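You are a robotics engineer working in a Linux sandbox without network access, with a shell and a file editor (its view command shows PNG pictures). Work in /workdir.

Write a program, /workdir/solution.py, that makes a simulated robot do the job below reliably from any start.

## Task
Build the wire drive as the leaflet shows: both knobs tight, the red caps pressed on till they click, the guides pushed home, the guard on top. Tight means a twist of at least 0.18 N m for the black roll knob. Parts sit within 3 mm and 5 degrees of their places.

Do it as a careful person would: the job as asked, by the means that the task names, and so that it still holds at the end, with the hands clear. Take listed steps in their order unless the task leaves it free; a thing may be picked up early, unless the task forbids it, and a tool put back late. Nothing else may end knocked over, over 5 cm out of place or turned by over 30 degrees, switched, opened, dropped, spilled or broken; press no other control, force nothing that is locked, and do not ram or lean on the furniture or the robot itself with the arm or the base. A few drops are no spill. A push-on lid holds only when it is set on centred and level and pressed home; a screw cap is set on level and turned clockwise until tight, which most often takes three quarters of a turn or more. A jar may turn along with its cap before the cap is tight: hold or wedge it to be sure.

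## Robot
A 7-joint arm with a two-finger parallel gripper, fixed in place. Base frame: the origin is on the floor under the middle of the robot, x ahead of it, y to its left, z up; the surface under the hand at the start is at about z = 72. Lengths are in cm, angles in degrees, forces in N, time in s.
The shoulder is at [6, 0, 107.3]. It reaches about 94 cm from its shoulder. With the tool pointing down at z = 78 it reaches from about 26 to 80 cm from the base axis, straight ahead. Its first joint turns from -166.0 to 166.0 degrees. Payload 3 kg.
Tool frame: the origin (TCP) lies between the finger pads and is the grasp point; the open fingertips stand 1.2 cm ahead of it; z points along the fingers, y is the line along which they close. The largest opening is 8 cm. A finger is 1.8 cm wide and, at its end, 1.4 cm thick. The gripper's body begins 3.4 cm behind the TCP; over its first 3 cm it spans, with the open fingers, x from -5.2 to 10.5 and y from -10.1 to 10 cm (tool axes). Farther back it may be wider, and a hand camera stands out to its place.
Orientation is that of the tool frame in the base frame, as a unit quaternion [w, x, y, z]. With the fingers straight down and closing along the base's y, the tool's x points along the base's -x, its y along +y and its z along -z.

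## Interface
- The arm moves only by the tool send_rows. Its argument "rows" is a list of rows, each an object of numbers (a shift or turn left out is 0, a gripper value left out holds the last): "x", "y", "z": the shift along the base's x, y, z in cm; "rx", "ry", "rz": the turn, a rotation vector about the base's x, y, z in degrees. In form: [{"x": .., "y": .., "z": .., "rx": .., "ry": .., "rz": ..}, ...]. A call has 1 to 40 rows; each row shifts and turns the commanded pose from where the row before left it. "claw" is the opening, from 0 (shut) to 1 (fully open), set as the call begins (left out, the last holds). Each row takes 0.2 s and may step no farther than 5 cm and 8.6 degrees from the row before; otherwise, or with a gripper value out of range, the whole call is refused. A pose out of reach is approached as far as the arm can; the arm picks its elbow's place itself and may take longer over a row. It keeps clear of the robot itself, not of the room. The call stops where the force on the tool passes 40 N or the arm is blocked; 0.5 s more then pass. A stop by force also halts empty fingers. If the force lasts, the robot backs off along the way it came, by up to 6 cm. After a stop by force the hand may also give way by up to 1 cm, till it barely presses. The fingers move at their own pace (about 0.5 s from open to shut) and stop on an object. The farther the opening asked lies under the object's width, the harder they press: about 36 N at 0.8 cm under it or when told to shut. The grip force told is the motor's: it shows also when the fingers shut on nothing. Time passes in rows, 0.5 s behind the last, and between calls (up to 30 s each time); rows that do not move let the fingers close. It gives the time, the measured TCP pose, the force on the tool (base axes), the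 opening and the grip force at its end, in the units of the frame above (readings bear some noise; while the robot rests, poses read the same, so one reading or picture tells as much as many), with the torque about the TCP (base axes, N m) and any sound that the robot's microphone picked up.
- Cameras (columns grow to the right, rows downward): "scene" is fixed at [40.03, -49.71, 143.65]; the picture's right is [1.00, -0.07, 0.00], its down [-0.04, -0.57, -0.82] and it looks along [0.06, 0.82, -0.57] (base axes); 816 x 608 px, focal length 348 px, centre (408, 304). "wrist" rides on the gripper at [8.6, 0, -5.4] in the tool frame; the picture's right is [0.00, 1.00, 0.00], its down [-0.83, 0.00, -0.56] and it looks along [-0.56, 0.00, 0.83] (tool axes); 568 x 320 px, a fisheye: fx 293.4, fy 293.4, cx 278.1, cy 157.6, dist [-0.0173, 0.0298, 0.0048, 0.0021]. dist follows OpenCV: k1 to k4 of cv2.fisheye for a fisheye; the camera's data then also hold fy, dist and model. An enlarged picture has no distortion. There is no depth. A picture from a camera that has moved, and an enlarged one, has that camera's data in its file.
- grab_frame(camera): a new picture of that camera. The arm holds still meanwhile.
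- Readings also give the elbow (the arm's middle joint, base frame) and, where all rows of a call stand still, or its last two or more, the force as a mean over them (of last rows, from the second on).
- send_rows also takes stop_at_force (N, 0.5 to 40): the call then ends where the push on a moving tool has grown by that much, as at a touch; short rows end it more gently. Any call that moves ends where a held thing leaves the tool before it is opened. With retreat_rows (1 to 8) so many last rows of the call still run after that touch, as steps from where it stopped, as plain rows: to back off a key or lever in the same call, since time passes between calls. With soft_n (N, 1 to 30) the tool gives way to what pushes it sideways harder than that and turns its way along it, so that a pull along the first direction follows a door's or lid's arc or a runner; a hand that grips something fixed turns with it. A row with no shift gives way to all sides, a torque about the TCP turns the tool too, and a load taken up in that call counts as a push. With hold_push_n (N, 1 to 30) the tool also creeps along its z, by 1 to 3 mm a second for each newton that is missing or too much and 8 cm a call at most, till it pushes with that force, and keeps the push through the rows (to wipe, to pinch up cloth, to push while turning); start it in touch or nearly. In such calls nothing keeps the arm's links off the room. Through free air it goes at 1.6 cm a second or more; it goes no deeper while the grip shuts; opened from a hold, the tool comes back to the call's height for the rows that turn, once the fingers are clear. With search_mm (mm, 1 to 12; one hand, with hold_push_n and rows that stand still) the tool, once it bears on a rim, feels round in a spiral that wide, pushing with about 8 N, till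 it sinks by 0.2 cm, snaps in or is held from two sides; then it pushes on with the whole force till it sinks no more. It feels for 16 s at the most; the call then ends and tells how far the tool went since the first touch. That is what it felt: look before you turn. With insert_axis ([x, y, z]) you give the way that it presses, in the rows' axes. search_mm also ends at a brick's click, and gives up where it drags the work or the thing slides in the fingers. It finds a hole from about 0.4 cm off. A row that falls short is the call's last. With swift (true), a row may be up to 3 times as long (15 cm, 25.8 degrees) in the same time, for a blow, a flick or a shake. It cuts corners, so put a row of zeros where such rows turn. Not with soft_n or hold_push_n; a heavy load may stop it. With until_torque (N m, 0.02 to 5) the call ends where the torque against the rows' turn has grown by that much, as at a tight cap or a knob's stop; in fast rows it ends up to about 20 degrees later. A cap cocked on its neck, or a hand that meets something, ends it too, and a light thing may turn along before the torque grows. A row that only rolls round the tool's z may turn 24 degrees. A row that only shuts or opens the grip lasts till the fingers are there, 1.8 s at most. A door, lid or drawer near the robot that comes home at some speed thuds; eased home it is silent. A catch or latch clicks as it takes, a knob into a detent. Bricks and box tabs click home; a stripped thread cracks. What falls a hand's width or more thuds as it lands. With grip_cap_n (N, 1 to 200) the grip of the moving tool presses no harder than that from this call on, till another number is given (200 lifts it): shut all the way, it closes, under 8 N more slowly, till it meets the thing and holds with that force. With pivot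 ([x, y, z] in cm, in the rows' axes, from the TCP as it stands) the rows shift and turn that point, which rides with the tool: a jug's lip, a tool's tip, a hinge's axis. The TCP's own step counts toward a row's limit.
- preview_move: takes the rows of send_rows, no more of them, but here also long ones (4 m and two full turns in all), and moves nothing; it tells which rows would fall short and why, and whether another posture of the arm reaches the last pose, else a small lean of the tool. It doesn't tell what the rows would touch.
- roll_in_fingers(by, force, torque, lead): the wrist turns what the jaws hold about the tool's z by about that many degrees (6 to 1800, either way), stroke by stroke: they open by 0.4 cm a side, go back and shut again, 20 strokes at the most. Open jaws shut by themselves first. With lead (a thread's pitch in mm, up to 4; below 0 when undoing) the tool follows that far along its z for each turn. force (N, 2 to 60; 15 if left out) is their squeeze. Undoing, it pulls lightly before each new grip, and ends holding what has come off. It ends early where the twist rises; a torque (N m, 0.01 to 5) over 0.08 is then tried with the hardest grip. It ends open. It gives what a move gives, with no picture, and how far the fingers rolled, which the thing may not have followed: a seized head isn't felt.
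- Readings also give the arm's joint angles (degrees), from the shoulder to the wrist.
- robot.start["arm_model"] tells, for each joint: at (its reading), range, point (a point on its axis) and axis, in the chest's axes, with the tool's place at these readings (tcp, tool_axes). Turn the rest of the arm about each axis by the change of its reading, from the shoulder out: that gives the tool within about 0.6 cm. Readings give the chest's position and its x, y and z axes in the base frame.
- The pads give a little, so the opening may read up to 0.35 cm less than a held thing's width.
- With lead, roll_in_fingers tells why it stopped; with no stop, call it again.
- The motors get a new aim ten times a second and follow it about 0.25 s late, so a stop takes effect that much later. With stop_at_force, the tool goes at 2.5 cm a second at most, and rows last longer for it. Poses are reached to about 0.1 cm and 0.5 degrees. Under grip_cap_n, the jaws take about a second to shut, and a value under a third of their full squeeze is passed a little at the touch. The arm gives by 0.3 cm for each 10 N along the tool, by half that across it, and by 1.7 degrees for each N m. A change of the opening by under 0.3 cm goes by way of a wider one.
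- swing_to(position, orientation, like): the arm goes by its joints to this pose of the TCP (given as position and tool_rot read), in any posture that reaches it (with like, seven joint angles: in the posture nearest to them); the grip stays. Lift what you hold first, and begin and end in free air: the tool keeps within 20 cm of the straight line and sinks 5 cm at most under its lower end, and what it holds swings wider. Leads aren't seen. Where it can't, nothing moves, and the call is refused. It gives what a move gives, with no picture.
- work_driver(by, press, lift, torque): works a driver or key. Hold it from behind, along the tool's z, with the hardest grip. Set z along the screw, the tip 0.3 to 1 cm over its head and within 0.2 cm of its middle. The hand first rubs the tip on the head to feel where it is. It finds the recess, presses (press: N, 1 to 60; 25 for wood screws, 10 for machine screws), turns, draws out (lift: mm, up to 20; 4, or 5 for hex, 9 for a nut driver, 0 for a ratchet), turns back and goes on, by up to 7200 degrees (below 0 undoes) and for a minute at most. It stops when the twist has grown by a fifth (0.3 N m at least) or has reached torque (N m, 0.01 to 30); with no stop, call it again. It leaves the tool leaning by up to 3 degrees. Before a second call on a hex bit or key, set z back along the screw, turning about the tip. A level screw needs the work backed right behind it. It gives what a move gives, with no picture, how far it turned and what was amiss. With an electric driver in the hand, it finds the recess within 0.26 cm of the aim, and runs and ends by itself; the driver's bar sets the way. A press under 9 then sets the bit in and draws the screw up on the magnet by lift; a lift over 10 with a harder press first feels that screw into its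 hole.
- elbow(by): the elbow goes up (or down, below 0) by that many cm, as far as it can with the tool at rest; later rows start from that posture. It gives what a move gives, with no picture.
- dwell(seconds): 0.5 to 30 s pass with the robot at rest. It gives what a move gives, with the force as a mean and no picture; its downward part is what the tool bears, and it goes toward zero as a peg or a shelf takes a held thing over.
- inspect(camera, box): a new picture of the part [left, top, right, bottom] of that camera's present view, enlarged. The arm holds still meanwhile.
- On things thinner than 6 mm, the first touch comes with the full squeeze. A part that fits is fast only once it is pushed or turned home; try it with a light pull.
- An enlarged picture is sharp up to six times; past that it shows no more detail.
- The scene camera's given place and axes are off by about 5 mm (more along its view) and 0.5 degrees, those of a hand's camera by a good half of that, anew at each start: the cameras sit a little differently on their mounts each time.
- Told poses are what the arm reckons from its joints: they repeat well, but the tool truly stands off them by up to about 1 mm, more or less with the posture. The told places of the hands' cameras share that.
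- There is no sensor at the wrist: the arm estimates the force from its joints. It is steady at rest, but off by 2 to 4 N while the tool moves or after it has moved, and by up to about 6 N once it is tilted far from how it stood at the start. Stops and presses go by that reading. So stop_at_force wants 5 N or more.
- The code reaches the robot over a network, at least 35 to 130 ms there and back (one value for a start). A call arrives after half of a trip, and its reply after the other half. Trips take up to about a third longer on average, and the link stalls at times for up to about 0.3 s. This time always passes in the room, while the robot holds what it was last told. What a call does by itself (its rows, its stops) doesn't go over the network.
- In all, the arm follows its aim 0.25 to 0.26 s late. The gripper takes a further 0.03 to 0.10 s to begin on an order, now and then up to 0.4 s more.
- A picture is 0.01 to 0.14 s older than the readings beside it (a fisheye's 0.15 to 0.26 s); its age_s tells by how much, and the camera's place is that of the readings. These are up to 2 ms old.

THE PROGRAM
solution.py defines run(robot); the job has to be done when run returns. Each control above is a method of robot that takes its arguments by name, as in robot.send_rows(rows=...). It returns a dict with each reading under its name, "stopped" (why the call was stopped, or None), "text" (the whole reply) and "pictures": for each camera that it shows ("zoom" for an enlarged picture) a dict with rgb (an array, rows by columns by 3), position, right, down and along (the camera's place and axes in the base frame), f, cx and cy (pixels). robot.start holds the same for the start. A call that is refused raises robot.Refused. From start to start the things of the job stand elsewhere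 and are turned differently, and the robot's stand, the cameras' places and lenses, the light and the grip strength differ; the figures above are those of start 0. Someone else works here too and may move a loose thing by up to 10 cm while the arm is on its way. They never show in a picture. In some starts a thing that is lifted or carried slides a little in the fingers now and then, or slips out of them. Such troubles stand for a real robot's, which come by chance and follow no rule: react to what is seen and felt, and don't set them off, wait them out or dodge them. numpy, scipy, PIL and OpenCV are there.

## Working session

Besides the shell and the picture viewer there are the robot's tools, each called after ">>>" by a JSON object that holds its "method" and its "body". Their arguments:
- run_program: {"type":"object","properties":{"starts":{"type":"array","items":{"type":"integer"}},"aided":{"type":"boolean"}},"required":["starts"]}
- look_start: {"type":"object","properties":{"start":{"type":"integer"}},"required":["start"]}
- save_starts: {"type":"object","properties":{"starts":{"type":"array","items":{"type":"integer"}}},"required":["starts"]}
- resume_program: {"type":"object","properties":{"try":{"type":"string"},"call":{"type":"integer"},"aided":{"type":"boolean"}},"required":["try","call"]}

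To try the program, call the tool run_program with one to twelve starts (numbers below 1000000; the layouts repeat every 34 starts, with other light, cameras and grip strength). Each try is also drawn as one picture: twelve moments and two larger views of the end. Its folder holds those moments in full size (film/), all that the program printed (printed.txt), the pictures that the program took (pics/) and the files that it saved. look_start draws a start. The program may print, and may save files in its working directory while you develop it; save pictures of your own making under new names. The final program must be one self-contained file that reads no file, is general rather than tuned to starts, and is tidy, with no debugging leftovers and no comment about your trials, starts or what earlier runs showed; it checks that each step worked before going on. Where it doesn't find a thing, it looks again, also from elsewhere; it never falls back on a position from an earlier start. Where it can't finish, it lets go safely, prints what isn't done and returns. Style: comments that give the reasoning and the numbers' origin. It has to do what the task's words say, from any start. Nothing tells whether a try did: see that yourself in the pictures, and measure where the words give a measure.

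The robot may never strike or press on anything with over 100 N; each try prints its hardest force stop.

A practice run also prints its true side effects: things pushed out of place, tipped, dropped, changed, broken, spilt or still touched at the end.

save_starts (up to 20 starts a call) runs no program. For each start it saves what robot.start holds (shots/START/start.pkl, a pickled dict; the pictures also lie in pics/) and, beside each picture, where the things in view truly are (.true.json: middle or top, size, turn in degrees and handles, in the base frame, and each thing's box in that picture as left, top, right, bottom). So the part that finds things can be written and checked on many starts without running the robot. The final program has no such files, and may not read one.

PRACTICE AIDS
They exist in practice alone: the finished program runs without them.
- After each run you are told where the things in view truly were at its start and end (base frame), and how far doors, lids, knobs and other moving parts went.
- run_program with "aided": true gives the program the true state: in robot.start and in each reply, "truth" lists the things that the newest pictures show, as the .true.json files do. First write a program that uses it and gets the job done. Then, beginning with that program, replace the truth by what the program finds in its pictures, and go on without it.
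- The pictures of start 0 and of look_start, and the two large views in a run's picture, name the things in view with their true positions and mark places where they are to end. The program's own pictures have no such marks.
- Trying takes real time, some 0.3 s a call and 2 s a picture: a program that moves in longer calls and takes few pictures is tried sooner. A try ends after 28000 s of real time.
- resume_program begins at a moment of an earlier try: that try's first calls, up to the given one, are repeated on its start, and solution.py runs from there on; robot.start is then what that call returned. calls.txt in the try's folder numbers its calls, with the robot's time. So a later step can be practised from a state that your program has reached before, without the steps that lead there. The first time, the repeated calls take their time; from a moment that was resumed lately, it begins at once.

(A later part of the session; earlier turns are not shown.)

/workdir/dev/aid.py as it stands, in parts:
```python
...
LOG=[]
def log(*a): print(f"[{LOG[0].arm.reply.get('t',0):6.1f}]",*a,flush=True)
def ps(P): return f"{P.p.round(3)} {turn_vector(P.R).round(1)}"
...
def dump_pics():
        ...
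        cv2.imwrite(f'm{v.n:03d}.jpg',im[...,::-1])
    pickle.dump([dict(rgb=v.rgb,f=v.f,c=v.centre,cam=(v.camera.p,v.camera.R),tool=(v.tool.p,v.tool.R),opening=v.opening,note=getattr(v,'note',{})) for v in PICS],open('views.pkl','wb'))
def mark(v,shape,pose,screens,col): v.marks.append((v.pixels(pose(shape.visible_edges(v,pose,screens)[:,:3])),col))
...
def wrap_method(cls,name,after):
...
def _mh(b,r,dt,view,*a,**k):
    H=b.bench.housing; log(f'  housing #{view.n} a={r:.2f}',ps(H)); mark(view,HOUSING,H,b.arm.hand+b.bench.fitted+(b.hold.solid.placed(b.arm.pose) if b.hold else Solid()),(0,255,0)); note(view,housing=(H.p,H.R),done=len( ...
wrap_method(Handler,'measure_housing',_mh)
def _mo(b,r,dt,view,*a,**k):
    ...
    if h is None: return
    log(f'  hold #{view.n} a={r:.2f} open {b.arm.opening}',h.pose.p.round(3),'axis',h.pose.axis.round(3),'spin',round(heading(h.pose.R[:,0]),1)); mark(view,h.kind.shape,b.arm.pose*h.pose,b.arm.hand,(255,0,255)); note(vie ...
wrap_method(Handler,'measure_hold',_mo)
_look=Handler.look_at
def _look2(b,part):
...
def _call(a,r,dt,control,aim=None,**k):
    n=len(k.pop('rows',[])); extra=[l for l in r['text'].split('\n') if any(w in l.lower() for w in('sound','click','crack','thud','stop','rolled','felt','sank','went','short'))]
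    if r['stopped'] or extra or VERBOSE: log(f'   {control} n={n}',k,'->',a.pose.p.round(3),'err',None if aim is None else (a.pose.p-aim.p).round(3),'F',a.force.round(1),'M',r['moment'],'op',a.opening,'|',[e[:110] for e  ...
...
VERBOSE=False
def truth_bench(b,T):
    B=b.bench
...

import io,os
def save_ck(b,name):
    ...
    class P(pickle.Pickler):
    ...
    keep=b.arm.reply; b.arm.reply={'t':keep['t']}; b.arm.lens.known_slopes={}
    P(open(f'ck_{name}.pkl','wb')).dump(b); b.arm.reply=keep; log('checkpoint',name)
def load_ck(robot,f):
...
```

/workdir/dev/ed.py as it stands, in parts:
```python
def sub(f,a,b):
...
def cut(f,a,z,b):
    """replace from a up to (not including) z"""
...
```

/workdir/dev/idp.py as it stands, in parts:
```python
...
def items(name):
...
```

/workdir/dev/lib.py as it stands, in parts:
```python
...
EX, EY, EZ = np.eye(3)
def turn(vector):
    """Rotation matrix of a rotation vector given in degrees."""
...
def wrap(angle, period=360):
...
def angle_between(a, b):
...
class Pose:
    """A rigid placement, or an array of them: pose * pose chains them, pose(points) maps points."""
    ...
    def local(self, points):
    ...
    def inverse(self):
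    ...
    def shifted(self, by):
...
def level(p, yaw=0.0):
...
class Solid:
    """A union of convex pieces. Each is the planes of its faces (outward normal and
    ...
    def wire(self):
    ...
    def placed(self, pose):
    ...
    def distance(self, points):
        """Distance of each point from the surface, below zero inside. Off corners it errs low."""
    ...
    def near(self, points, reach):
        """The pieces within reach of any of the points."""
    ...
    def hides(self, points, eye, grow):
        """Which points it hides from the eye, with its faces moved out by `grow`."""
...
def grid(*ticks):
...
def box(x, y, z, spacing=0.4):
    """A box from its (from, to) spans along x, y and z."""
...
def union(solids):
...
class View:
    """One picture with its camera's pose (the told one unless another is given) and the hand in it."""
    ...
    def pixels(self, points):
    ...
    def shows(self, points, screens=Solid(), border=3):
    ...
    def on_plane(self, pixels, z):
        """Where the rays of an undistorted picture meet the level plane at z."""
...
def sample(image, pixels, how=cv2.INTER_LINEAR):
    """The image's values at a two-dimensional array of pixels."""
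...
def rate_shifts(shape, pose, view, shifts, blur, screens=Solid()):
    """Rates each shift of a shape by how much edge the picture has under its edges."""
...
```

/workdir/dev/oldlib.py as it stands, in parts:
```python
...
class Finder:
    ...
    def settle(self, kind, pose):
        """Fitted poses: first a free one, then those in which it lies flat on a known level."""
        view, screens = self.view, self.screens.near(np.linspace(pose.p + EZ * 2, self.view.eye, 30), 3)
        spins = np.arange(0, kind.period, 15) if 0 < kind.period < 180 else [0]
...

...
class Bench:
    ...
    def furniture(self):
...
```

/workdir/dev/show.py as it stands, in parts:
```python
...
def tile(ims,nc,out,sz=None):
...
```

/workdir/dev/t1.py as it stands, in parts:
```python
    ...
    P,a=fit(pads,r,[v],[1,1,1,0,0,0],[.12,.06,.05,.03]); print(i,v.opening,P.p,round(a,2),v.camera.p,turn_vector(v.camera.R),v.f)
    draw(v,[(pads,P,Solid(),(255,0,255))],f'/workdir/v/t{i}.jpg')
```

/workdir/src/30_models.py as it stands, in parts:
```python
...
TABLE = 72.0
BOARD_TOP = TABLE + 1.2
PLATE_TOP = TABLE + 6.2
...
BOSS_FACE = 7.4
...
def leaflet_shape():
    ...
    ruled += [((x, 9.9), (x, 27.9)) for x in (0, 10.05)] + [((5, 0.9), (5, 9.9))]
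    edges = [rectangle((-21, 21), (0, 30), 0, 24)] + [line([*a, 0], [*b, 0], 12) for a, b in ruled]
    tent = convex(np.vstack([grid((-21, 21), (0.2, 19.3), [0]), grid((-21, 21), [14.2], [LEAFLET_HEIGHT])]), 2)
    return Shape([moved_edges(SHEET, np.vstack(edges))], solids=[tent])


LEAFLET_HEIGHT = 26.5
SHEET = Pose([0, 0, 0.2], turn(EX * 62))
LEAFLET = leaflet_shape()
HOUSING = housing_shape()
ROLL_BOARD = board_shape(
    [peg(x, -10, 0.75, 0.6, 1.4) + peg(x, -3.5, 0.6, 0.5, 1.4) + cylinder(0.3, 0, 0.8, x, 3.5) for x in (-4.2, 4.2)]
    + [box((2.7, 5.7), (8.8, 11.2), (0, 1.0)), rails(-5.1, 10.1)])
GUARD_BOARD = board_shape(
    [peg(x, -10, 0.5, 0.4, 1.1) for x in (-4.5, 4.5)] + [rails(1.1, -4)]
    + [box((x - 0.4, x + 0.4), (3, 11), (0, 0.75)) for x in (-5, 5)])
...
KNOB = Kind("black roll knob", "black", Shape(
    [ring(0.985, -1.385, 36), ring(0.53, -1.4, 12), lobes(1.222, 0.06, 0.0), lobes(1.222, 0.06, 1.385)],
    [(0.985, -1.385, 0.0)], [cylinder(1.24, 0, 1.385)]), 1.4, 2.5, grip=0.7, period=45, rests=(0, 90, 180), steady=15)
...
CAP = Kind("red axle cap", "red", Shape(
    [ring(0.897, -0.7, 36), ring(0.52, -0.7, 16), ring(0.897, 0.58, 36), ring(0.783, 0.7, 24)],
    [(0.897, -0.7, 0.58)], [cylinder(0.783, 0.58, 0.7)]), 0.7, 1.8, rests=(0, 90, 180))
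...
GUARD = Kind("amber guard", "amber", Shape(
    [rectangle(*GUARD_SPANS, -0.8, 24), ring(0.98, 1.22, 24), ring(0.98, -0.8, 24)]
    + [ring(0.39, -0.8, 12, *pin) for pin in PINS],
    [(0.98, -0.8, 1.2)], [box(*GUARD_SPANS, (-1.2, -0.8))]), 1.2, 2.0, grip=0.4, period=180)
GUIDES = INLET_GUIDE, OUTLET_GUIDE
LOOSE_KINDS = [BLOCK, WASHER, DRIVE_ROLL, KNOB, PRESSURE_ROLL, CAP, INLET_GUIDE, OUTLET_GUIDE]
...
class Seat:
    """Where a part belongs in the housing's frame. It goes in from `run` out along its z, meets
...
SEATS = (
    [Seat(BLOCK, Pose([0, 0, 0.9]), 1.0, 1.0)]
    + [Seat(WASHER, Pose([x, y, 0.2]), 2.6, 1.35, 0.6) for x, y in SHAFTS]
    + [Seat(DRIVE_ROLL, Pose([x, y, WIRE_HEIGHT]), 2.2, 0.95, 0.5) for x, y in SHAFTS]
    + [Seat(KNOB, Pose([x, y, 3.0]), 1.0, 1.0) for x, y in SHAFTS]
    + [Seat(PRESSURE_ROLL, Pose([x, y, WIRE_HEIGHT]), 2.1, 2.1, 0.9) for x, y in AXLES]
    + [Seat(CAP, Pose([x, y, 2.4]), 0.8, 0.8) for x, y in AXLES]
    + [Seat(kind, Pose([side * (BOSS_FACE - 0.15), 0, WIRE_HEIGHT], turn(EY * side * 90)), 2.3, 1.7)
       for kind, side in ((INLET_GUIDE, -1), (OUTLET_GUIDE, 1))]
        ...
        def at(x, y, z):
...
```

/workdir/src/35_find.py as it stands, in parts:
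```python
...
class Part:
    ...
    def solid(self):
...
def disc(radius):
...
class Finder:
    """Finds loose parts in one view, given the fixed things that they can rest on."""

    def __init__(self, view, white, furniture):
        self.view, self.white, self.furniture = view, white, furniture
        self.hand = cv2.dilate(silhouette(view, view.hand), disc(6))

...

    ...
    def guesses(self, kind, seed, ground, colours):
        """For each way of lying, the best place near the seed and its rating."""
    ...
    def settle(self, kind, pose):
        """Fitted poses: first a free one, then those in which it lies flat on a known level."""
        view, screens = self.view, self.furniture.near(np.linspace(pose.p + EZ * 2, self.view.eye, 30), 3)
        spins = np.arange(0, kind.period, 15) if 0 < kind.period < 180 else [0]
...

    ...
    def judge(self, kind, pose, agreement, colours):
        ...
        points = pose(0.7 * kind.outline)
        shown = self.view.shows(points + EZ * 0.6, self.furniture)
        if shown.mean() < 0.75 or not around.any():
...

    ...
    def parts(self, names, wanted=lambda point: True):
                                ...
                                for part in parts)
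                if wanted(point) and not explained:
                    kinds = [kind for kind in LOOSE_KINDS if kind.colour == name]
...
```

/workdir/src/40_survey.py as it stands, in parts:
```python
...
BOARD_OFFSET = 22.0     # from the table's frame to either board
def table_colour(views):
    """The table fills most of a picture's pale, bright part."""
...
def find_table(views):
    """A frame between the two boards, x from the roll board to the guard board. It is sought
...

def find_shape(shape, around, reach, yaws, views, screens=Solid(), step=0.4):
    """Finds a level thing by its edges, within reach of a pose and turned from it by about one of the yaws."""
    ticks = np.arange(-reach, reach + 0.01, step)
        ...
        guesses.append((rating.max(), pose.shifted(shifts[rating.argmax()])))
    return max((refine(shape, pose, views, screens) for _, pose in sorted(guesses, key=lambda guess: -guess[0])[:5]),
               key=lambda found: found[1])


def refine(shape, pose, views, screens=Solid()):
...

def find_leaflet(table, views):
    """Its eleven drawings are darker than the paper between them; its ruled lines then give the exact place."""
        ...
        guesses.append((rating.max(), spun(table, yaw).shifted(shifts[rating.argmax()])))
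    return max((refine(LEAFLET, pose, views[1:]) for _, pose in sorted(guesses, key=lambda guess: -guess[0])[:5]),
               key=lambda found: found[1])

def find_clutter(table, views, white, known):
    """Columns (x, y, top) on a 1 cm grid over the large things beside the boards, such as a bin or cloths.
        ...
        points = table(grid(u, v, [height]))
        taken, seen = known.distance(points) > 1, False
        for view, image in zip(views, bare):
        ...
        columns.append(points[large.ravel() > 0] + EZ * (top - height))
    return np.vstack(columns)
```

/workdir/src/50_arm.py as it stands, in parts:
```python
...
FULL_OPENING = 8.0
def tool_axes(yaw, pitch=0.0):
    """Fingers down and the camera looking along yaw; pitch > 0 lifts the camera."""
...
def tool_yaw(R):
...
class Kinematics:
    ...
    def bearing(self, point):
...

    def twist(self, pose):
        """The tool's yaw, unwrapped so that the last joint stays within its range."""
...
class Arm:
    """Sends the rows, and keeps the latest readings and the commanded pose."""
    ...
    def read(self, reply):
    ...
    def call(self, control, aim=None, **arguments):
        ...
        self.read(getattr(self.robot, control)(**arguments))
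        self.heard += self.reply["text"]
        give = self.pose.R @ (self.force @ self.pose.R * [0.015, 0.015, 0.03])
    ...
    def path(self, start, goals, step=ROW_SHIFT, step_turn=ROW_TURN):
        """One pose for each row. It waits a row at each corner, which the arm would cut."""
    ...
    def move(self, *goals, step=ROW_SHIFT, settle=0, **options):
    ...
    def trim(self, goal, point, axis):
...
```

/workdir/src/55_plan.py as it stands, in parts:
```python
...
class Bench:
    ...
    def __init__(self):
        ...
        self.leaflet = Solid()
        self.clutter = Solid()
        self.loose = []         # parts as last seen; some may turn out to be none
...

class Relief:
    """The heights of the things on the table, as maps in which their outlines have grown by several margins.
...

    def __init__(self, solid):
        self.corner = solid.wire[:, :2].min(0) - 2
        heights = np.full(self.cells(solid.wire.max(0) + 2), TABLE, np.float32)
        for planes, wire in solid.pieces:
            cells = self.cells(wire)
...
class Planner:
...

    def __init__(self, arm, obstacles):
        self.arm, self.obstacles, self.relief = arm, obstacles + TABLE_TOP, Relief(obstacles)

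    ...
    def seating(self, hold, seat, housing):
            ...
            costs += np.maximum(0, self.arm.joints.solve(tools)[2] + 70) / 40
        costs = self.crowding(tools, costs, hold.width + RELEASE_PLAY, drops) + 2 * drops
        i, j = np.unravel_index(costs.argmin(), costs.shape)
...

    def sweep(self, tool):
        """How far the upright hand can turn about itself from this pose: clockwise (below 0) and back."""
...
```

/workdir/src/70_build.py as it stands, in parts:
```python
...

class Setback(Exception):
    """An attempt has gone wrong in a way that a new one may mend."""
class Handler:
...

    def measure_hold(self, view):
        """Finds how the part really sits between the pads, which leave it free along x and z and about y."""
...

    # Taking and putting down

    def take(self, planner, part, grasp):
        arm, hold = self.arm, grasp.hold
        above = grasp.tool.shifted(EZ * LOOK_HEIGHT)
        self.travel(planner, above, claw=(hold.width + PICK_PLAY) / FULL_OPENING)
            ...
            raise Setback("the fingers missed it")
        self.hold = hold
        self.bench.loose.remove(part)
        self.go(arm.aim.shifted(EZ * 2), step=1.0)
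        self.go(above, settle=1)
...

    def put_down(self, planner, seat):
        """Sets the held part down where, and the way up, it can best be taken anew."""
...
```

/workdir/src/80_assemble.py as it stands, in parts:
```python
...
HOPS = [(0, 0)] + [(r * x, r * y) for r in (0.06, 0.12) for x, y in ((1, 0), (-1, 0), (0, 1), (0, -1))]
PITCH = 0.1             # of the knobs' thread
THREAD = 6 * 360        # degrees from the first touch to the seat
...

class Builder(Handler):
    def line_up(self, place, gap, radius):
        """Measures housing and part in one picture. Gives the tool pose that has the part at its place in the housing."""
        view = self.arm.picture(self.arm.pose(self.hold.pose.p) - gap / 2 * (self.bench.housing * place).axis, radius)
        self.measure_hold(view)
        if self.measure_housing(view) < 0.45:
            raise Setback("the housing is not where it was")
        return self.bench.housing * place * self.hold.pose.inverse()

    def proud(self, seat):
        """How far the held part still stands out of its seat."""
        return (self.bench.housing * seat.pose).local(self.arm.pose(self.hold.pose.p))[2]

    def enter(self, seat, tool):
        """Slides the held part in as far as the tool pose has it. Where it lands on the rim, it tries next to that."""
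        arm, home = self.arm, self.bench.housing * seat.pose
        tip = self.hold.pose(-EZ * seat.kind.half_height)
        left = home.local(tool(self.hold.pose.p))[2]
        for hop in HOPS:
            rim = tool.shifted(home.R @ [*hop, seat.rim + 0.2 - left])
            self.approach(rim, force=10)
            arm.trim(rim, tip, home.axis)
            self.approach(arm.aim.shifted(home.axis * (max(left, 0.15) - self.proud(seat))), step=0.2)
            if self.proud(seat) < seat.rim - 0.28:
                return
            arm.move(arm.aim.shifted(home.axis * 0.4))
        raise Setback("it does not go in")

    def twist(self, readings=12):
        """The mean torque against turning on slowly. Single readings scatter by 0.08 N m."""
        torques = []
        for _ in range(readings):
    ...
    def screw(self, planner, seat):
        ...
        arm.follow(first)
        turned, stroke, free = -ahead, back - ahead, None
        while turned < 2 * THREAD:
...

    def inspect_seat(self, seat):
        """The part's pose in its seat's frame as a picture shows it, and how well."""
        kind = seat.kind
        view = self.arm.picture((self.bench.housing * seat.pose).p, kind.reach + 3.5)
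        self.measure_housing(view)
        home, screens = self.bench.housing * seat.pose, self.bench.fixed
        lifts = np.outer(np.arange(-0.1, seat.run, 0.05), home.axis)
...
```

```bash
cd /workdir/dev && python3 - <<'E'
from ed import *
sub('src/30_models.py','turn(EX * 62)','turn(EX * 59.4)')
sub('src/30_models.py','(-21, 21), (0, 30), 0, 24','(-21, 21), (0, 30.6), 0, 24')
sub('src/30_models.py','[14.2], [LEAFLET_HEIGHT]','[15.7], [LEAFLET_HEIGHT]')
sub('src/30_models.py','Seat(CAP, Pose([x, y, 2.4]), 0.8, 0.8)','Seat(CAP, Pose([x, y, 2.3]), 0.9, 0.9)')
sub('src/30_models.py','(BOSS_FACE - 0.15)','(BOSS_FACE - 0.16)')
sub('src/40_survey.py','''def find_shape(shape, around, reach, yaws, views, screens=Solid(), step=0.4):
    """Finds a level thing by its edges, within reach of a pose and turned from it by about one of the yaws."""''','''def find_shape(shape, around, reach, yaws, views, screens=Solid(), step=0.4, play=0.2):
    """Finds a level thing by its edges, within reach of a pose and turned from it by about one
    of the yaws. `play` is the doubt about its height (cm), and a fifth of that about its tilt."""''')
cut('src/40_survey.py','    return max((refine(shape, pose, views, screens)','def find_leaflet','''    spread, reaches = [1, 1, play, 25 * play ** 2, 25 * play ** 2, 5], [1.5 * step, step, 0.3, 0.2, 0.12, 0.1]
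    guesses.sort(key=lambda guess: -guess[0])
    return max((fit(shape, pose, views, spread, reaches, screens) for _, pose in guesses[:5]), key=lambda found: found[1])


def find_guard(around, reach, yaws, views, screens):
    """The guard may lie on its rails, on a board or on the table."""
    best = around, 0.0
    for height in (around.p[2], BOARD_TOP + 1.2, TABLE + 1.2):
        if best[1] < 0.6:
            found = find_shape(GUARD.shape, level([*around.p[:2], height], around.yaw), reach, yaws, views, screens, play=0.45)
            best = max(best, found, key=lambda found: found[1])
    return Part(GUARD, *best)


''')
sub('src/40_survey.py','`play` is the doubt about its height (cm), and a fifth of that about its tilt.','`play` is the doubt about its height, with which that about its tilt grows.')
cut('src/40_survey.py','    return max((refine(LEAFLET','def find_clutter','''    return find_shape(LEAFLET, max(guesses, key=lambda guess: guess[0])[1], 3, range(-6, 7), views[1:], step=0.2)


''')
cut('src/40_survey.py','        taken, seen = known','    return np.vstack(columns)','''        taken = known.distance(points) > 0.6
        for view, image in zip(views, bare):
            taken &= ~view.shows(points, known) | (sample(image, view.pixels(points[None]))[0] < 0.5)
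        taken = taken.reshape(len(u), -1) & (abs(u) > BOARD_OFFSET + 6)[:, None]
        large = cv2.dilate(cv2.morphologyEx(np.uint8(taken), cv2.MORPH_OPEN, disc(3)), disc(1))
        columns.append(points[(large.ravel() > 0) & (known.distance(points) > 0.6)] + EZ * (top - height))
''')
# Finder: the leaflet only screens
sub('src/35_find.py','''    """Finds loose parts in one view, given the fixed things that they can rest on."""

    def __init__(self, view, white, furniture):
        self.view, self.white, self.furniture = view, white, furniture''','''    """Finds loose parts in one view, given the fixed things that they can rest on, and others that only hide them."""

    def __init__(self, view, white, furniture, screens):
        self.view, self.white, self.furniture, self.screens = view, white, furniture, furniture + screens''')
sub('src/35_find.py','view, screens = self.view, self.furniture.near(','view, screens = self.view, self.screens.near(')
sub('src/35_find.py','self.view.shows(points + EZ * 0.6, self.furniture)','self.view.shows(points + EZ * 0.6, self.screens)')
sub('src/35_find.py','''                if wanted(point) and not explained:''','''                hidden = self.screens.hides(self.view.on_plane(seed[None], point[2] + 1.5), self.view.eye, -0.3)[0]
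                if wanted(point) and not explained and not hidden:''')
# Bench / Relief / Planner
cut('src/55_plan.py','        self.clutter = Solid()','class Relief','''        self.clutter = np.zeros((0, 3))     # columns: x, y, top
        self.loose = []         # parts as last seen; some may turn out to be none
        self.done = []          # seats that hold their parts

    @property
    def fitted(self):
        return union(seat.kind.shape.solid.placed(self.housing * seat.pose) for seat in self.done)

    @property
    def drive(self):
        return HOUSING.solid.placed(self.housing) + self.fitted

    def wanted(self, kind):
        return sum(seat.kind is kind and seat not in self.done for seat in SEATS)

    def likeliest(self, kind):
        return sorted((part for part in self.loose if part.kind is kind), key=lambda part: -part.score)

    def believed(self):
        return [part for kind in LOOSE_KINDS + [GUARD] for i, part in enumerate(self.likeliest(kind))
                if i < self.wanted(kind) or part.score > 0.7]

    def obstacles(self, but=None):
        """All that the hand has to keep off. Of the part that it is about to take, that is only the guard's plate."""
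        spared = Solid(but.solid.pieces[:1]) if but and but.kind is GUARD else Solid()
        parts = union(part.solid for part in self.believed() if part is not but)
        return self.boards + self.drive + self.leaflet + parts + spared

    def note(self, found, overrule):
        """Takes in new sightings. Of two at one place it keeps the surer, or with `overrule` the new one."""
        for new in found:
            rivals = [old for old in self.loose if np.linalg.norm(old.pose.p - new.pose.p) < 1.6]
            if overrule or all(old.score < new.score for old in rivals):
                self.loose = [old for old in self.loose if old not in rivals] + [new]


''')
sub('src/55_plan.py','''    def __init__(self, solid):
        self.corner = solid.wire[:, :2].min(0) - 2
        heights = np.full(self.cells(solid.wire.max(0) + 2), TABLE, np.float32)
''','''    def __init__(self, solid, columns):
        extent = np.vstack([solid.wire, columns])
        self.corner = extent[:, :2].min(0) - 2
        heights = np.full(self.cells(extent.max(0) + 2), TABLE, np.float32)
        np.maximum.at(heights, tuple(self.cells(columns).T), columns[:, 2])
        heights = cv2.dilate(heights, disc(0.7 / self.CELL))
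''')
sub('src/55_plan.py','''    def __init__(self, arm, obstacles):
        self.arm, self.obstacles, self.relief = arm, obstacles + TABLE_TOP, Relief(obstacles)''','''    def __init__(self, arm, obstacles, clutter=np.zeros((0, 3))):
        self.arm, self.obstacles, self.relief = arm, obstacles + TABLE_TOP, Relief(obstacles, clutter)''')
sub('src/55_plan.py','''    def sweep(self, tool):''','''    def pressing(self, seat, housing):
        """The best pose and opening of the empty hand in which it touches the part's outer end, with the
        part home: from above with its tips, astride the shaft if there is one, or a guide with their side."""
        home, yaws = housing * seat.pose, np.arange(0, 360, 180 if seat.kind in GUIDES else 5)
        R = tool_axes(housing.yaw + yaws)
        touch = R[..., 2] * 0.6 - home.axis * 0.9 if seat.kind in GUIDES else R[..., 2] * 1.2
        tools, opening = Pose(home(EZ * seat.kind.half_height) - touch, R), 1.8 if seat.drop else 0.0
        costs = self.crowding(tools.shifted(0.1 * home.axis), self.effort(tools, EZ * LOOK_HEIGHT), opening)[:, 0]
        costs += abs(wrap(tool_yaw(R) - tool_yaw(self.arm.aim.R))) / 90
        return Plan(costs.min(), tools[costs.argmin()]), opening

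    def sweep(self, tool):''')
sub('src/55_plan.py','''        costs = self.crowding(tools, costs, hold.width + RELEASE_PLAY, drops) + 2 * drops''','''        costs = self.crowding(tools, costs, hold.width + RELEASE_PLAY, drops) + 2 * drops''')
sub('src/50_arm.py','self.heard += self.reply["text"]','self.heard += str(self.reply.get("heard", ""))')
E
cat > ../src/60_look.py <<'E'


# ---------------------------------------------------------------------------
# Getting about and looking
# ---------------------------------------------------------------------------

COLOURS = sorted({kind.colour for kind in LOOSE_KINDS})
SURE = 0.5      # share of a thing's edges that a picture has to bear out; right fits give 0.6 to 0.9


class Setback(Exception):
    """An attempt has gone wrong in a way that a new one may mend."""


class Scout:
    """Moves the hand about the bench and keeps track of what is where."""

    def __init__(self, robot):
        self.arm = Arm(robot)
        self.bench = Bench()
        self.white = None       # the table's colour in the wrist camera
        self.hold = None
        self.surveys = 0

    def planner(self, but=None):
        return Planner(self.arm, self.bench.obstacles(but), self.bench.clutter)

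    def check_grip(self):
        if self.hold and abs(self.arm.opening - self.hold.width) > 0.45:
            raise Setback("it slipped in the fingers")

    def go(self, *goals, **options):
        """A move through free air."""
        arrived = self.arm.move(*goals, **options) and alike(self.arm.pose, goals[-1], 0.8, 4)
        self.check_grip()
        if not arrived:
            raise Setback("the hand did not get there")

    def travel(self, planner, goal, **options):
        load = self.hold.solid.wire if self.hold else np.zeros((0, 3))
        self.go(*planner.route(goal, load), settle=1, **options)

    def approach(self, goal, force=8, step=0.5):
        """A slow move that ends at a touch. Gives how far it is from the goal."""
        self.arm.move(goal, step=step, stop_at_force=force)
        self.check_grip()
        return np.linalg.norm(goal.p - self.arm.pose.p)

    def view_from(self, planner, point, radius, distances, yaw=None, **options):
        """A picture of the surroundings of a point, from the best place at one of the distances."""
        place = planner.viewpoint(point, distances, self.arm.joints.bearing(point) if yaw is None else yaw, **options)
        if not place:
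            raise Setback("there is no place to look from")
        self.travel(planner, place.tool, **({} if self.hold else {"claw": 1.0}))
        return self.arm.picture(point, radius)

    def survey(self):
        """Finds everything in six pictures from above the leaflet's height. Each new survey looks from another side."""
        bench, robot = self.bench, self.arm.robot
        fixed_views = [View(robot.grab_frame(camera=name)["pictures"][name]) for name in ("scene", "wrist")]
        table = bench.table or find_table(fixed_views)
        unknown = Planner(self.arm, box((-45, 45), (-20, 45), (0, LEAFLET_HEIGHT), 5).placed(table))
        yaw = table.yaw + 90 + (0, 35, -35)[self.surveys % 3]
        self.surveys += 1
        spots = table([(-22, -7, 0), (-22, 10, 0), (0, 10, 0), (0, -7, 0), (23, -7, 0), (23, 10, 0)])
        views = [self.view_from(unknown, spot, 24, [37, 40, 44], yaw, pitches=(20, 10, 0, -10)) for spot in spots]
        self.white = table_colour(views)
        bench.table = table = find_table(fixed_views[:1] + views)

        raised = table.shifted(EZ * (BOARD_TOP - TABLE))
        roll_board, a = find_shape(ROLL_BOARD, raised * Pose(-EX * BOARD_OFFSET), 6, range(-16, 17, 2), views[:2])
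        guard_board, b = find_shape(GUARD_BOARD, raised * Pose(EX * BOARD_OFFSET), 6, range(-16, 17, 2), views[4:])
        leaflet, c = find_leaflet(table, fixed_views[:1] + [views[i] for i in (1, 2, 5)])
        housing, d = find_shape(HOUSING, table.shifted(EZ * (PLATE_TOP - TABLE)), 14, range(0, 360, 6), views[2:3],
                                step=0.5)
        if min(a, b, c, d) < 0.45:
            raise Setback("the boards, the leaflet and the housing were not all found")
        bench.boards = ROLL_BOARD.solid.placed(roll_board) + GUARD_BOARD.solid.placed(guard_board)
        bench.leaflet, bench.housing = LEAFLET.solid.placed(leaflet), housing

        guard = find_guard(guard_board * Pose([0, 7, 2.0]), 12, range(0, 180, 4), views[4:], bench.drive)
        bench.loose = [guard] if guard.score > SURE else []
        bench.clutter = find_clutter(table, fixed_views[:0] + views, self.white, bench.obstacles())
        for view in views:
            bench.note(self.sightings(view, COLOURS, on_drive=self.surveys > 1), overrule=False)
        # Parts that lie right beside the clutter were taken for some of it.
        parts = union(part.solid for part in bench.believed())
        bench.clutter = bench.clutter[parts.distance(bench.clutter * [1, 1, 0] + EZ * BOARD_TOP) > 1]

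    def sightings(self, view, colours, wanted=lambda point: True, on_drive=False):
        """The loose parts in a view. The drive is searched only on demand, as its own details pass for parts."""
        bench = self.bench
        guard = union(part.solid for part in bench.likeliest(GUARD))
        drive, fitted = bench.drive, bench.fitted

        def possible(point):
            u, v, _ = bench.table.local(point)
            return abs(u) < 46 and -27 < v < 34 and wanted(point) and (on_drive or drive.distance(point)[0] > 0.15)

        finder = Finder(view, self.white, TABLE_TOP + bench.boards + drive, bench.leaflet + guard)
        return [part for part in finder.parts(colours, possible) if fitted.distance(part.pose.p)[0] > 0.3]

    def update(self, view, on_drive=False):
        """Brings the list of loose parts up to date. One that the view should show and doesn't loses credit."""
        bench = self.bench
        for part in bench.loose:
            if part.kind is not GUARD and view.shows(part.pose(part.kind.outline) + EZ, bench.drive, 10).all():
                part.score /= 2
        bench.note(self.sightings(view, COLOURS, on_drive=on_drive), overrule=True)
        bench.loose = [part for part in bench.loose if part.score > 0.15]

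    def look_at(self, part):
        """The part as a picture from here shows it, if it is still about there."""
        view = self.arm.picture(part.pose.p, max(4.0, part.kind.reach + 1))
        if part.kind is GUARD:
            found = find_guard(part.pose, 2.4, range(-9, 10, 3), [view], self.bench.drive)
            return found if found.score > SURE else None
        found = self.sightings(view, [part.kind.colour], lambda point: np.linalg.norm((point - part.pose.p)[:2]) < 4.5, True)
        found = [other for other in found if other.kind is part.kind and np.linalg.norm(other.pose.p - part.pose.p) < 2]
        return max(found, key=lambda other: other.score, default=None)

    def visit(self, part):
        """Takes a close look at a part and its neighbours, and a wide one if it isn't there. Gives it as seen."""
        bench, point = self.bench, part.pose.p
        on_drive = bench.drive.distance(point)[0] < 2.5
        if part.kind is GUARD:
            view = self.view_from(self.planner(), point, 20, [32, 37])
            bench.loose.remove(part)
            found = find_guard(part.pose, 12, range(0, 180, 4), [view], bench.drive)
            bench.loose += [found] * (found.score > SURE)
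        else:
            self.update(self.view_from(self.planner(), point, 6.5, [19, 23, 28]), on_drive)
        for seen in bench.likeliest(part.kind):
            if seen is not part and seen.score > 0.4 and np.linalg.norm(seen.pose.p - point) < (17 if part.kind is GUARD else 2):
                return seen
        bench.loose = [other for other in bench.loose if other is not part]
        if part.score > 0.2:
            self.update(self.view_from(self.planner(), point, 16, [31, 36]), on_drive)
        return None

    def measure_housing(self, view):
        """Corrects the housing's pose, also after it has been pushed a little. True if the view shows it."""
        bench = self.bench
        screens = bench.fitted + (self.hold.solid.placed(self.arm.pose) if self.hold else Solid())
        ticks = np.arange(-0.48, 0.49, 0.08)
        shifts = grid(ticks, ticks, ticks[3:-3])
        pose = bench.housing.shifted(shifts[rate_shifts(HOUSING, bench.housing, view, shifts, 0.05, screens).argmax()])
        spread, reaches = [0.2, 0.2, 0.2, 0.15, 0.15, 0.5], [0.15, 0.1, 0.06, 0.04, 0.04]
        pose, agreement = fit(HOUSING, pose, [view], spread, reaches, screens)
        if agreement < SURE:
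            pose = find_shape(HOUSING, bench.housing, 2.4, range(-12, 13, 2), [view], screens, step=0.2)[0]
            pose, agreement = fit(HOUSING, pose, [view], spread, reaches, screens)
        if agreement > 0.45:
            bench.housing = pose
        return agreement > 0.45

    def find_housing(self):
        """Looks for the housing from high above, for when it is no longer where it was."""
        bench = self.bench
        view = self.view_from(self.planner(), bench.housing.p, 20, [34, 38])
        pose, agreement = find_shape(HOUSING, level([*bench.housing.p[:2], PLATE_TOP], bench.housing.yaw), 13,
                                     range(-90, 91, 5), [view], step=0.5)
        if agreement < 0.4:
            raise Setback("the housing is not to be seen")
        bench.housing = pose
E
python3 - <<'E'
from ed import *
sub('src/60_look.py','fixed_views[:0] + views','views')
cut('src/70_build.py','class Setback','    def measure_hold','''class Handler(Scout):
    """Takes parts and puts them down."""

''')
sub('src/70_build.py','''    # Taking and putting down

    def take(self, planner, part, grasp):
        arm, hold = self.arm, grasp.hold
''','''    def choose(self, seat):
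        """A part for the seat that has just been seen, the grasp for it, and the planner that found that."""
        bench, blocked = self.bench, []
        for _ in range(6):
            parts = [part for part in bench.likeliest(seat.kind) if part not in blocked]
            if not parts or blocked and len(blocked) == bench.wanted(seat.kind):
                break
            part = self.visit(parts[0])
            # The clutter's outline and height are upper bounds. They are eased if they leave no way.
            for ease in (0, 1.5, 3, 5) if part else ():
                apart = np.linalg.norm((bench.clutter - part.pose.p)[:, :2], axis=1)
                planner = Planner(self.arm, bench.obstacles(part), (bench.clutter - EZ * ease)[apart > ease])
                grasp = planner.pick(part, seat, bench.housing)
                if grasp:
                    return planner, part, grasp
            blocked += filter(None, [part])
        self.survey()
        raise Setback("the hand cannot get at it" if blocked else "it was not found")

    def take(self, planner, part, grasp):
        arm, hold = self.arm, grasp.hold
''')
sub('src/70_build.py','''        self.hold = hold
        self.bench.loose.remove(part)
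''','''        self.hold = hold
        self.bench.loose.remove(part)
''')
sub('src/70_build.py','''    def put_down(self, planner, seat):''','''    def let_go(self):
        """Frees the fingers of whatever they hold, however it sits, just above a free spot."""
        arm, kind = self.arm, self.hold.kind
        if arm.opening > 0.2:
            self.hold = Hold(kind, self.hold.pose, arm.opening)
            planner = self.planner()
            spot = min(planner.clearings(self.bench.table)[:4], key=lambda spot: np.linalg.norm(spot - arm.pose.p))
            tools = Pose(np.tile(spot + EZ * 1.4, (24, 1)), tool_axes(np.arange(0, 360, 15)))
            tool = tools[planner.crowding(tools, planner.effort(tools), arm.opening + PICK_PLAY).argmin()]
            self.travel(planner, tool.shifted(EZ * LOOK_HEIGHT))
            self.approach(tool, force=6)
            arm.set_opening(arm.opening + PICK_PLAY)
        self.hold = None
        # It lies somewhere under the hand.
        self.bench.loose.append(Part(kind, Pose([*arm.pose.p[:2], BOARD_TOP]), 1.0))

    def put_down(self, planner, seat):''')
cut('src/80_assemble.py','class Builder(Handler):','    def proud','''class Builder(Handler):
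    def __init__(self, robot):
        super().__init__(robot)
        self.way_out = np.zeros(3)      # the shift that frees a part that is on its way in

    def line_up(self, place, gap, radius):
        """Measures housing and part in one picture. Gives the tool pose that has the part at its place in the housing."""
        view = self.arm.picture(self.arm.pose(self.hold.pose.p) - gap / 2 * (self.bench.housing * place).axis, radius)
        held, before = self.measure_hold(view), self.bench.housing
        if not self.measure_housing(view):
            self.go(self.arm.aim.shifted(EZ * 6))
            self.find_housing()
        if not alike(before, self.bench.housing, 1.0, 3):
            raise Setback("the housing has moved")
        if held < 0.4:
            raise Setback("it does not sit in the fingers as it should")
        return self.bench.housing * place * self.hold.pose.inverse()

''')
cut('src/80_assemble.py','    def enter(self','    def twist','''    def enter(self, seat, tool):
        """Slides the held part in as far as the tool pose has it. Where it is held up, it tries next to that."""
        arm, home = self.arm, self.bench.housing * seat.pose
        tip = self.hold.pose(-EZ * seat.kind.half_height)
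        left = home.local(tool(self.hold.pose.p))[2]
        # A knob stops where its thread begins, a cap at its catch.
        enough = seat.rim - 0.28 if seat.kind in (KNOB, CAP) else left + 0.35
        for hop in HOPS:
            rim = tool.shifted(home.R @ [*hop, seat.rim + 0.2 - left])
            self.approach(rim, force=10)
            arm.trim(rim, tip, home.axis)
            self.approach(arm.aim.shifted(home.axis * (max(left, 0.1) - self.proud(seat))), step=0.2)
            if self.proud(seat) < enough:
                return
            arm.move(arm.aim.shifted(home.axis * 0.4))
        raise Setback("it does not go in")

''')
cut('src/80_assemble.py','        turned, stroke, free = -ahead','    def inspect_seat','''        turned, stroke, free, tight = -ahead, back - ahead, None, []
        self.hold = None        # the stud has it now
        # The twist is felt early on, for the joint's own friction, and again once the knob can be down.
        while turned < 2 * THREAD and len(tight) < 2:
            arm.set_opening(width + 0.5)
            self.go(Pose(centre, tool_axes(tool_yaw(arm.aim.R))))
            arm.roll(stroke)
            self.go(start)
            if abs(arm.set_opening(0, grip_cap_n=CLUTCH) - width) > 0.3:
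                break
            turned += stroke
            feel = free is None or turned > THREAD + 60
            arm.roll(feel * 72 - stroke, PITCH * stroke / 360 * (turned < THREAD))
            if free is None:
                free = self.twist()
            elif feel:
                twist = self.twist() - free
                tight = tight + [twist] if twist > 0.55 * TIGHT else []
        arm.set_opening(width + 0.5, grip_cap_n=200)
        return np.mean(tight) if len(tight) == 2 else 0.0

    def install(self, planner, seat, plan):
        """Brings the held part into its seat and lets go of it there."""
        arm, kind = self.arm, seat.kind
        place = self.bench.housing.inverse() * plan.part
        out = plan.part.axis * (seat.run + 0.4)
        self.travel(planner, plan.tool.shifted(out + EZ * LOOK_HEIGHT))
        tool = self.line_up(place, 6, max(9, kind.reach + 1))
        if not alike(tool, plan.tool, 1.2, 6):
            raise Setback("it has shifted in the fingers")
        self.go(tool.shifted(out + EZ * 1.5))
        self.go(tool.shifted(out), step=0.75, settle=1)
        tool = self.line_up(place, 2, min(11, kind.reach + 3.5))
        self.way_out, arm.heard = out, ""
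        self.enter(seat, tool)
        if kind in GUIDES:
            self.approach(arm.aim.shifted(-0.8 * plan.part.axis), force=PUSH, step=0.1)
        self.way_out = np.zeros(3)
        self.bench.loose.append(Part(kind, self.bench.housing * seat.pose))     # till it is seen to be home
        if kind is KNOB:
            twist = self.screw(planner, seat)
        else:
            self.release()
        self.go(arm.aim.shifted(EZ * 2), step=1.0)
        self.go(arm.aim.shifted(EZ * 4), settle=1)
        loose = self.bench.loose.pop()
        pose, agreement = self.inspect_seat(seat)
        if kind is KNOB:
            home = twist > 0 and agreement > SURE and pose.p[2] < 0.25
        else:
            home = kind is not CAP and agreement > 0.6 and pose.p[2] < 0.15 and angle_between(pose.axis, EZ) < 3.5
            if not home:
                home = self.press(planner, seat)
                pose, agreement = self.inspect_seat(seat)
                home = home and agreement > 0.45 and pose.p[2] < 0.28
        if not home:
            loose.pose = self.bench.housing * seat.pose * pose
            self.bench.loose.append(loose)
            raise Setback("it is not home")
        self.bench.done.append(seat)

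    def press(self, planner, seat):
        """Presses the part home with the fingertips. True if they felt it there, and a cap has clicked."""
        arm, axis = self.arm, (self.bench.housing * seat.pose).axis
        plan, opening = planner.pressing(seat, self.bench.housing)
        if not plan:
            return False
        clear = plan.tool.shifted(axis * (seat.run + 0.3))
        self.travel(planner, clear.shifted(EZ * LOOK_HEIGHT), claw=opening / FULL_OPENING)
        self.approach(clear, step=1.0)
        for force in (PUSH, 1.5 * PUSH, 2 * PUSH):
            if self.approach(plan.tool.shifted(axis * 0.5), force) < 0.3:
                self.approach(plan.tool.shifted(-axis * 0.06 * force), force, step=0.1)
            proud = (arm.pose.p - plan.tool.p) @ axis
            home = abs(proud) < 0.22 and (seat.kind is not CAP or "snap" in arm.heard or force == 2 * PUSH)
            if home or proud < 0:
                break
        self.go(clear, step=1.0)
        self.go(clear.shifted(EZ * 4), settle=1, claw=0.6)
        return home

''')
sub('src/80_assemble.py','home, screens = self.bench.housing * seat.pose, self.bench.fixed','home, screens = self.bench.housing * seat.pose, self.bench.drive')
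sub('src/80_assemble.py','view = self.arm.picture((self.bench.housing * seat.pose).p, kind.reach + 3.5)','view = self.arm.picture((self.bench.housing * seat.pose).p, min(11, kind.reach + 3.5))')
sub('src/80_assemble.py','PITCH = 0.1 ','PUSH = 13               # N; a cap clicks at 10\nPITCH = 0.1 ')
E
cat >> ../src/80_assemble.py <<'E'

    def recover(self):
        """Gets the hand up and out after a setback, and lets go of a part that it no longer holds properly."""
        arm = self.arm
        if self.hold and arm.opening > 0.2:
            arm.move(arm.aim.shifted(self.way_out), step=0.5, stop_at_force=15)
        self.way_out = np.zeros(3)
        arm.move(arm.aim.shifted(EZ * np.clip(PLATE_TOP + 11 - arm.aim.p[2], 0, 8)), step=1.5, stop_at_force=20)
        if self.hold and abs(arm.opening - self.hold.width) > 0.45:
            self.let_go()

    def attempt(self, seat, afresh):
        """Takes a part if the hand is empty, and fits it, or puts it down to be taken in a better way."""
        if self.bench.housing is None:
            self.survey()
        if self.hold and afresh:
            self.let_go()
        if not self.hold:
            self.take(*self.choose(seat))
        planner = self.planner()
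        plan = planner.seating(self.hold, seat, self.bench.housing)
        if plan:
            self.install(planner, seat, plan)
        else:
            self.put_down(planner, seat)

    def build(self, seat):
        """True once the seat holds its part."""
        setbacks = 0
        for _ in range(ATTEMPTS):
            try:
                if setbacks:
                    self.recover()
                self.attempt(seat, afresh=setbacks % 3 == 2)
                setbacks = 0
            except (Setback, self.arm.robot.Refused) as reason:
                print(f"{seat.kind.name}: {reason}; trying again")
                setbacks += 1
            if seat in self.bench.done:
                return True
        return False

    def retire(self):
        """Ends with nothing in the hand, and the hand clear of everything."""
        try:
            self.recover()
            if self.hold:
                self.let_go()
                self.recover()
            self.go(self.arm.aim.shifted(EZ * np.clip(PLATE_TOP + 20 - self.arm.aim.p[2], 0, 12)))
        except (Setback, self.arm.robot.Refused) as reason:
            print(f"could not get clear: {reason}")
E
cat > ../src/90_run.py <<'E'


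def run(robot):
    builder = Builder(robot)
    builder.arm.calibrate()
    # Each step covers or crowds those before it, so the work ends at the first that fails.
    for seat in SEATS:
        if not builder.build(seat):
            break
    builder.retire()
    left = [seat.kind.name for seat in SEATS if seat not in builder.bench.done]
    print("Not fitted: " + ", ".join(left) if left else "The wire drive is built.")
E
python3 - <<'E'
from ed import *
sub('src/80_assemble.py','HOPS = ','ATTEMPTS = 14\nHOPS = ')
s=open('aid.py').read()
i=s.index('_look=Handler.look_at'); j=s.index('def _fp'); s=s[:i]+s[j:]
s=s.replace("wrap_method(Handler,'measure_housing'","wrap_method(Scout,'measure_housing'").replace("f'  housing #{view.n} a={r:.2f}'","f'  housing #{view.n} {r} a={LASTFIT[0]:.2f}'")
s=s.replace("b.arm.hand+b.bench.fitted","b.bench.fitted").replace(",b.arm.hand,(255,0,255))",",Solid(),(255,0,255))")
s=s.replace("for w in('sound',","for w in('heard','sound',")
i=s.index('def truth_bench'); j=s.index('import io,os'); s=s[:i]+s[j:]
s=s.replace("pickle.dump([dict(rgb=v.rgb,","pickle.dump([dict(jpg=cv2.imencode('.jpg',v.rgb,[cv2.IMWRITE_JPEG_QUALITY,97,cv2.IMWRITE_JPEG_SAMPLING_FACTOR,0x111111])[1],")
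s+='''
LASTFIT=[0]
_fit=fit
def fit(*a,**k):
    r=_fit(*a,**k); LASTFIT[0]=r[1]; return r
_fs=find_shape
def find_shape(shape,around,reach,yaws,views,*a,**k):
    t=time.process_time(); r=_fs(shape,around,reach,yaws,views,*a,**k); name=[n for n,v in globals().items() if v is shape] or ['GUARD']
    log(f'  shape {name[0]} a={r[1]:.2f}',ps(r[0]),round(time.process_time()-t,1),'s')
    for v in views:
        if hasattr(v,'marks'): mark(v,shape,r[0],Solid(),(0,255,0))
    return r
def _sv(b,r,dt):
    log('  survey',round(dt),'s white',b.white,[(p.kind.name.split()[0][:3]+p.kind.name.split()[-1],round(float(p.score),2),p.pose.p.round(1).tolist()) for k in LOOSE_KINDS+[GUARD] for p in b.bench.likeliest(k)[:b.bench.wanted(k)+1]]); save_ck(b,f'survey{b.surveys}')
wrap_method(Scout,'survey',_sv)
wrap_method(Handler,'choose',lambda b,r,dt,seat:log('  plan',round(r[2].cost,2),r[2].tool.p,'yaw',round(tool_yaw(r[2].tool.R)),'lean',round(angle_between(r[2].tool.axis,-EZ)),r[2].hold.pose.p,'askew',round(angle_between(r[2].hold.pose.axis,-EZ)),f'{dt:.1f}s'))
wrap_method(Handler,'put_down',lambda b,r,dt,*a:log('  put down',b.bench.loose[-1].pose.p))
wrap_method(Builder,'press',lambda b,r,dt,*a:log('  pressed',r,b.arm.heard))
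wrap_method(Handler,'take',lambda b,r,dt,*a:(log('  grip',b.arm.reply['finger_force']),save_ck(b,f'{len(b.bench.done)}_{b.arm.reply["t"]:.0f}h')))
_att=Builder.attempt
def _attempt(b,seat,afresh):
    log('===',len(b.bench.done),seat.kind.name,'(held)' if b.hold else ''); save_ck(b,f'{len(b.bench.done)}_{b.arm.reply["t"]:.0f}'); return _att(b,seat,afresh)
Builder.attempt=_attempt
_inst=Builder.install
def _install(b,pl,seat,plan):
    log('  seating',round(plan.cost,2),'yaw',round(wrap(tool_yaw(plan.tool.R)-b.bench.housing.yaw)),'drop',round((b.bench.housing*seat.pose).local(plan.part.p)[2],2)); return _inst(b,pl,seat,plan)
Builder.install=_install
_init=Builder.__init__
def _init2(b,robot): _init(b,robot); LOG.append(b)
Builder.__init__=_init2
wrap_method(Arm,'calibrate',lambda a,r,dt:log('calib',round(r,2),a.lens.eye))
_run=run; CK=None
def run(robot):
    import traceback
    try:
        if CK:
            b=load_ck(robot,CK); LOG.append(b)
            for seat in SEATS[len(b.bench.done):NSEATS]:
                if not b.build(seat): break
            b.retire()
        else: _run(robot)
    except Exception: log('CRASH',traceback.format_exc())
    finally:
        dump_pics(); print('\\n'*3+' '*2000); print('END',len(LOG[0].bench.done),'done;',SETBACKS)
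NSEATS=14; SETBACKS=[]
_si=Setback.__init__
def _si2(e,*a): Exception.__init__(e,*a); log('SETBACK',*a); SETBACKS.append((len(LOG[0].bench.done),a[0][:30]))
Setback.__init__=_si2
'''
s=s.replace("log('checkpoint',name)","")
s=s.replace("P(open(f'ck_{name}.pkl','wb')).dump(b); b.arm.reply=keep; ","P(open(f'ck_{name}.pkl','wb')).dump(b); b.arm.reply=keep")
open('aid.py','w').write(s)
E
cat > xs.py <<'E'
def _run(robot):
    b=Builder(robot); b.arm.calibrate(); b.survey()
    pickle.dump(robot.start['pictures']['scene'],open('scene.pkl','wb'))
E
cd ..; dev/build.sh dev/aid.py dev/xs.py; python3 -c "
import sys; sys.path.insert(0,'.'); import solution"; cd dev; python3 t10.py
```

```text
36 A (0.1,0.2,-0.1; z73.09 tilt0.1) 0.9 B (-0.0,0.0,-0.5; z73.45 tilt0.8) 0.76 
   H (0.2,0.0,-0.0; z78.23 tilt0.2) 0.84 L (0.1,0.2,-1.5; z72.06 tilt0.3) 0.76 [-3. 26.  0.] [0.5 0.4 3.8 0.5 0.9] [203. 183. 173.] [193. 173. 163.]
37 A (-0.0,0.0,-0.3; z73.08 tilt0.1) 0.93 B (-0.0,-0.1,0.3; z73.02 tilt1.0) 0.88 
   H (0.1,-0.0,0.5; z78.17 tilt0.2) 0.78 L (-0.1,-0.2,0.6; z72.11 tilt0.2) 0.85 [ 9. 24.  0.] [0.5 0.3 3.5 0.5 0.9] [203. 189. 178.] [198. 185. 173.]
42 A (0.2,-0.0,-0.2; z72.96 tilt0.2) 0.91 B (0.0,-0.1,-0.2; z73.21 tilt1.0) 0.85 
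   H (0.1,-0.0,-0.3; z78.14 tilt0.2) 0.83 L (0.3,0.1,0.2; z71.96 tilt0.3) 0.76 [14. 21. -0.] [0.5 0.3 3.3 0.5 0.8] [208. 206. 195.] [198. 196. 185.]
44 A (-0.1,-0.0,0.2; z73.11 tilt0.3) 0.85 B (-0.0,0.1,0.3; z73.04 tilt0.4) 0.74 
   H (0.1,-0.1,-0.0; z78.13 tilt0.1) 0.8 L (-0.2,0.1,0.8; z71.85 tilt0.2) 0.76 [-5. 26. -0.] [0.4 0.3 3.3 0.5 0.8] [145. 137. 127.] [137. 130. 119.]
46 A (-0.0,0.2,-0.2; z73.11 tilt0.2) 0.77 B (-0.0,0.1,-0.2; z72.85 tilt0.1) 0.87 
   H (-0.0,-0.0,0.1; z78.17 tilt0.1) 0.79 L (-0.1,0.2,0.1; z71.98 tilt0.3) 0.76 [ 8. 23. -0.] [0.4 0.3 3.2 0.6 1. ] [175. 161. 147.] [166. 153. 138.]
52 A (-0.2,0.1,0.1; z72.97 tilt0.3) 0.9 B (-0.2,-0.1,-0.1; z73.06 tilt0.8) 0.82 
   H (-0.1,0.0,-0.2; z78.13 tilt0.1) 0.8 L (-0.1,0.2,0.2; z72.11 tilt0.2) 0.79 [ 0. 20.  0.] [0.5 0.3 3.4 0.5 0.9] [182. 172. 158.] [168. 158. 144.]
```

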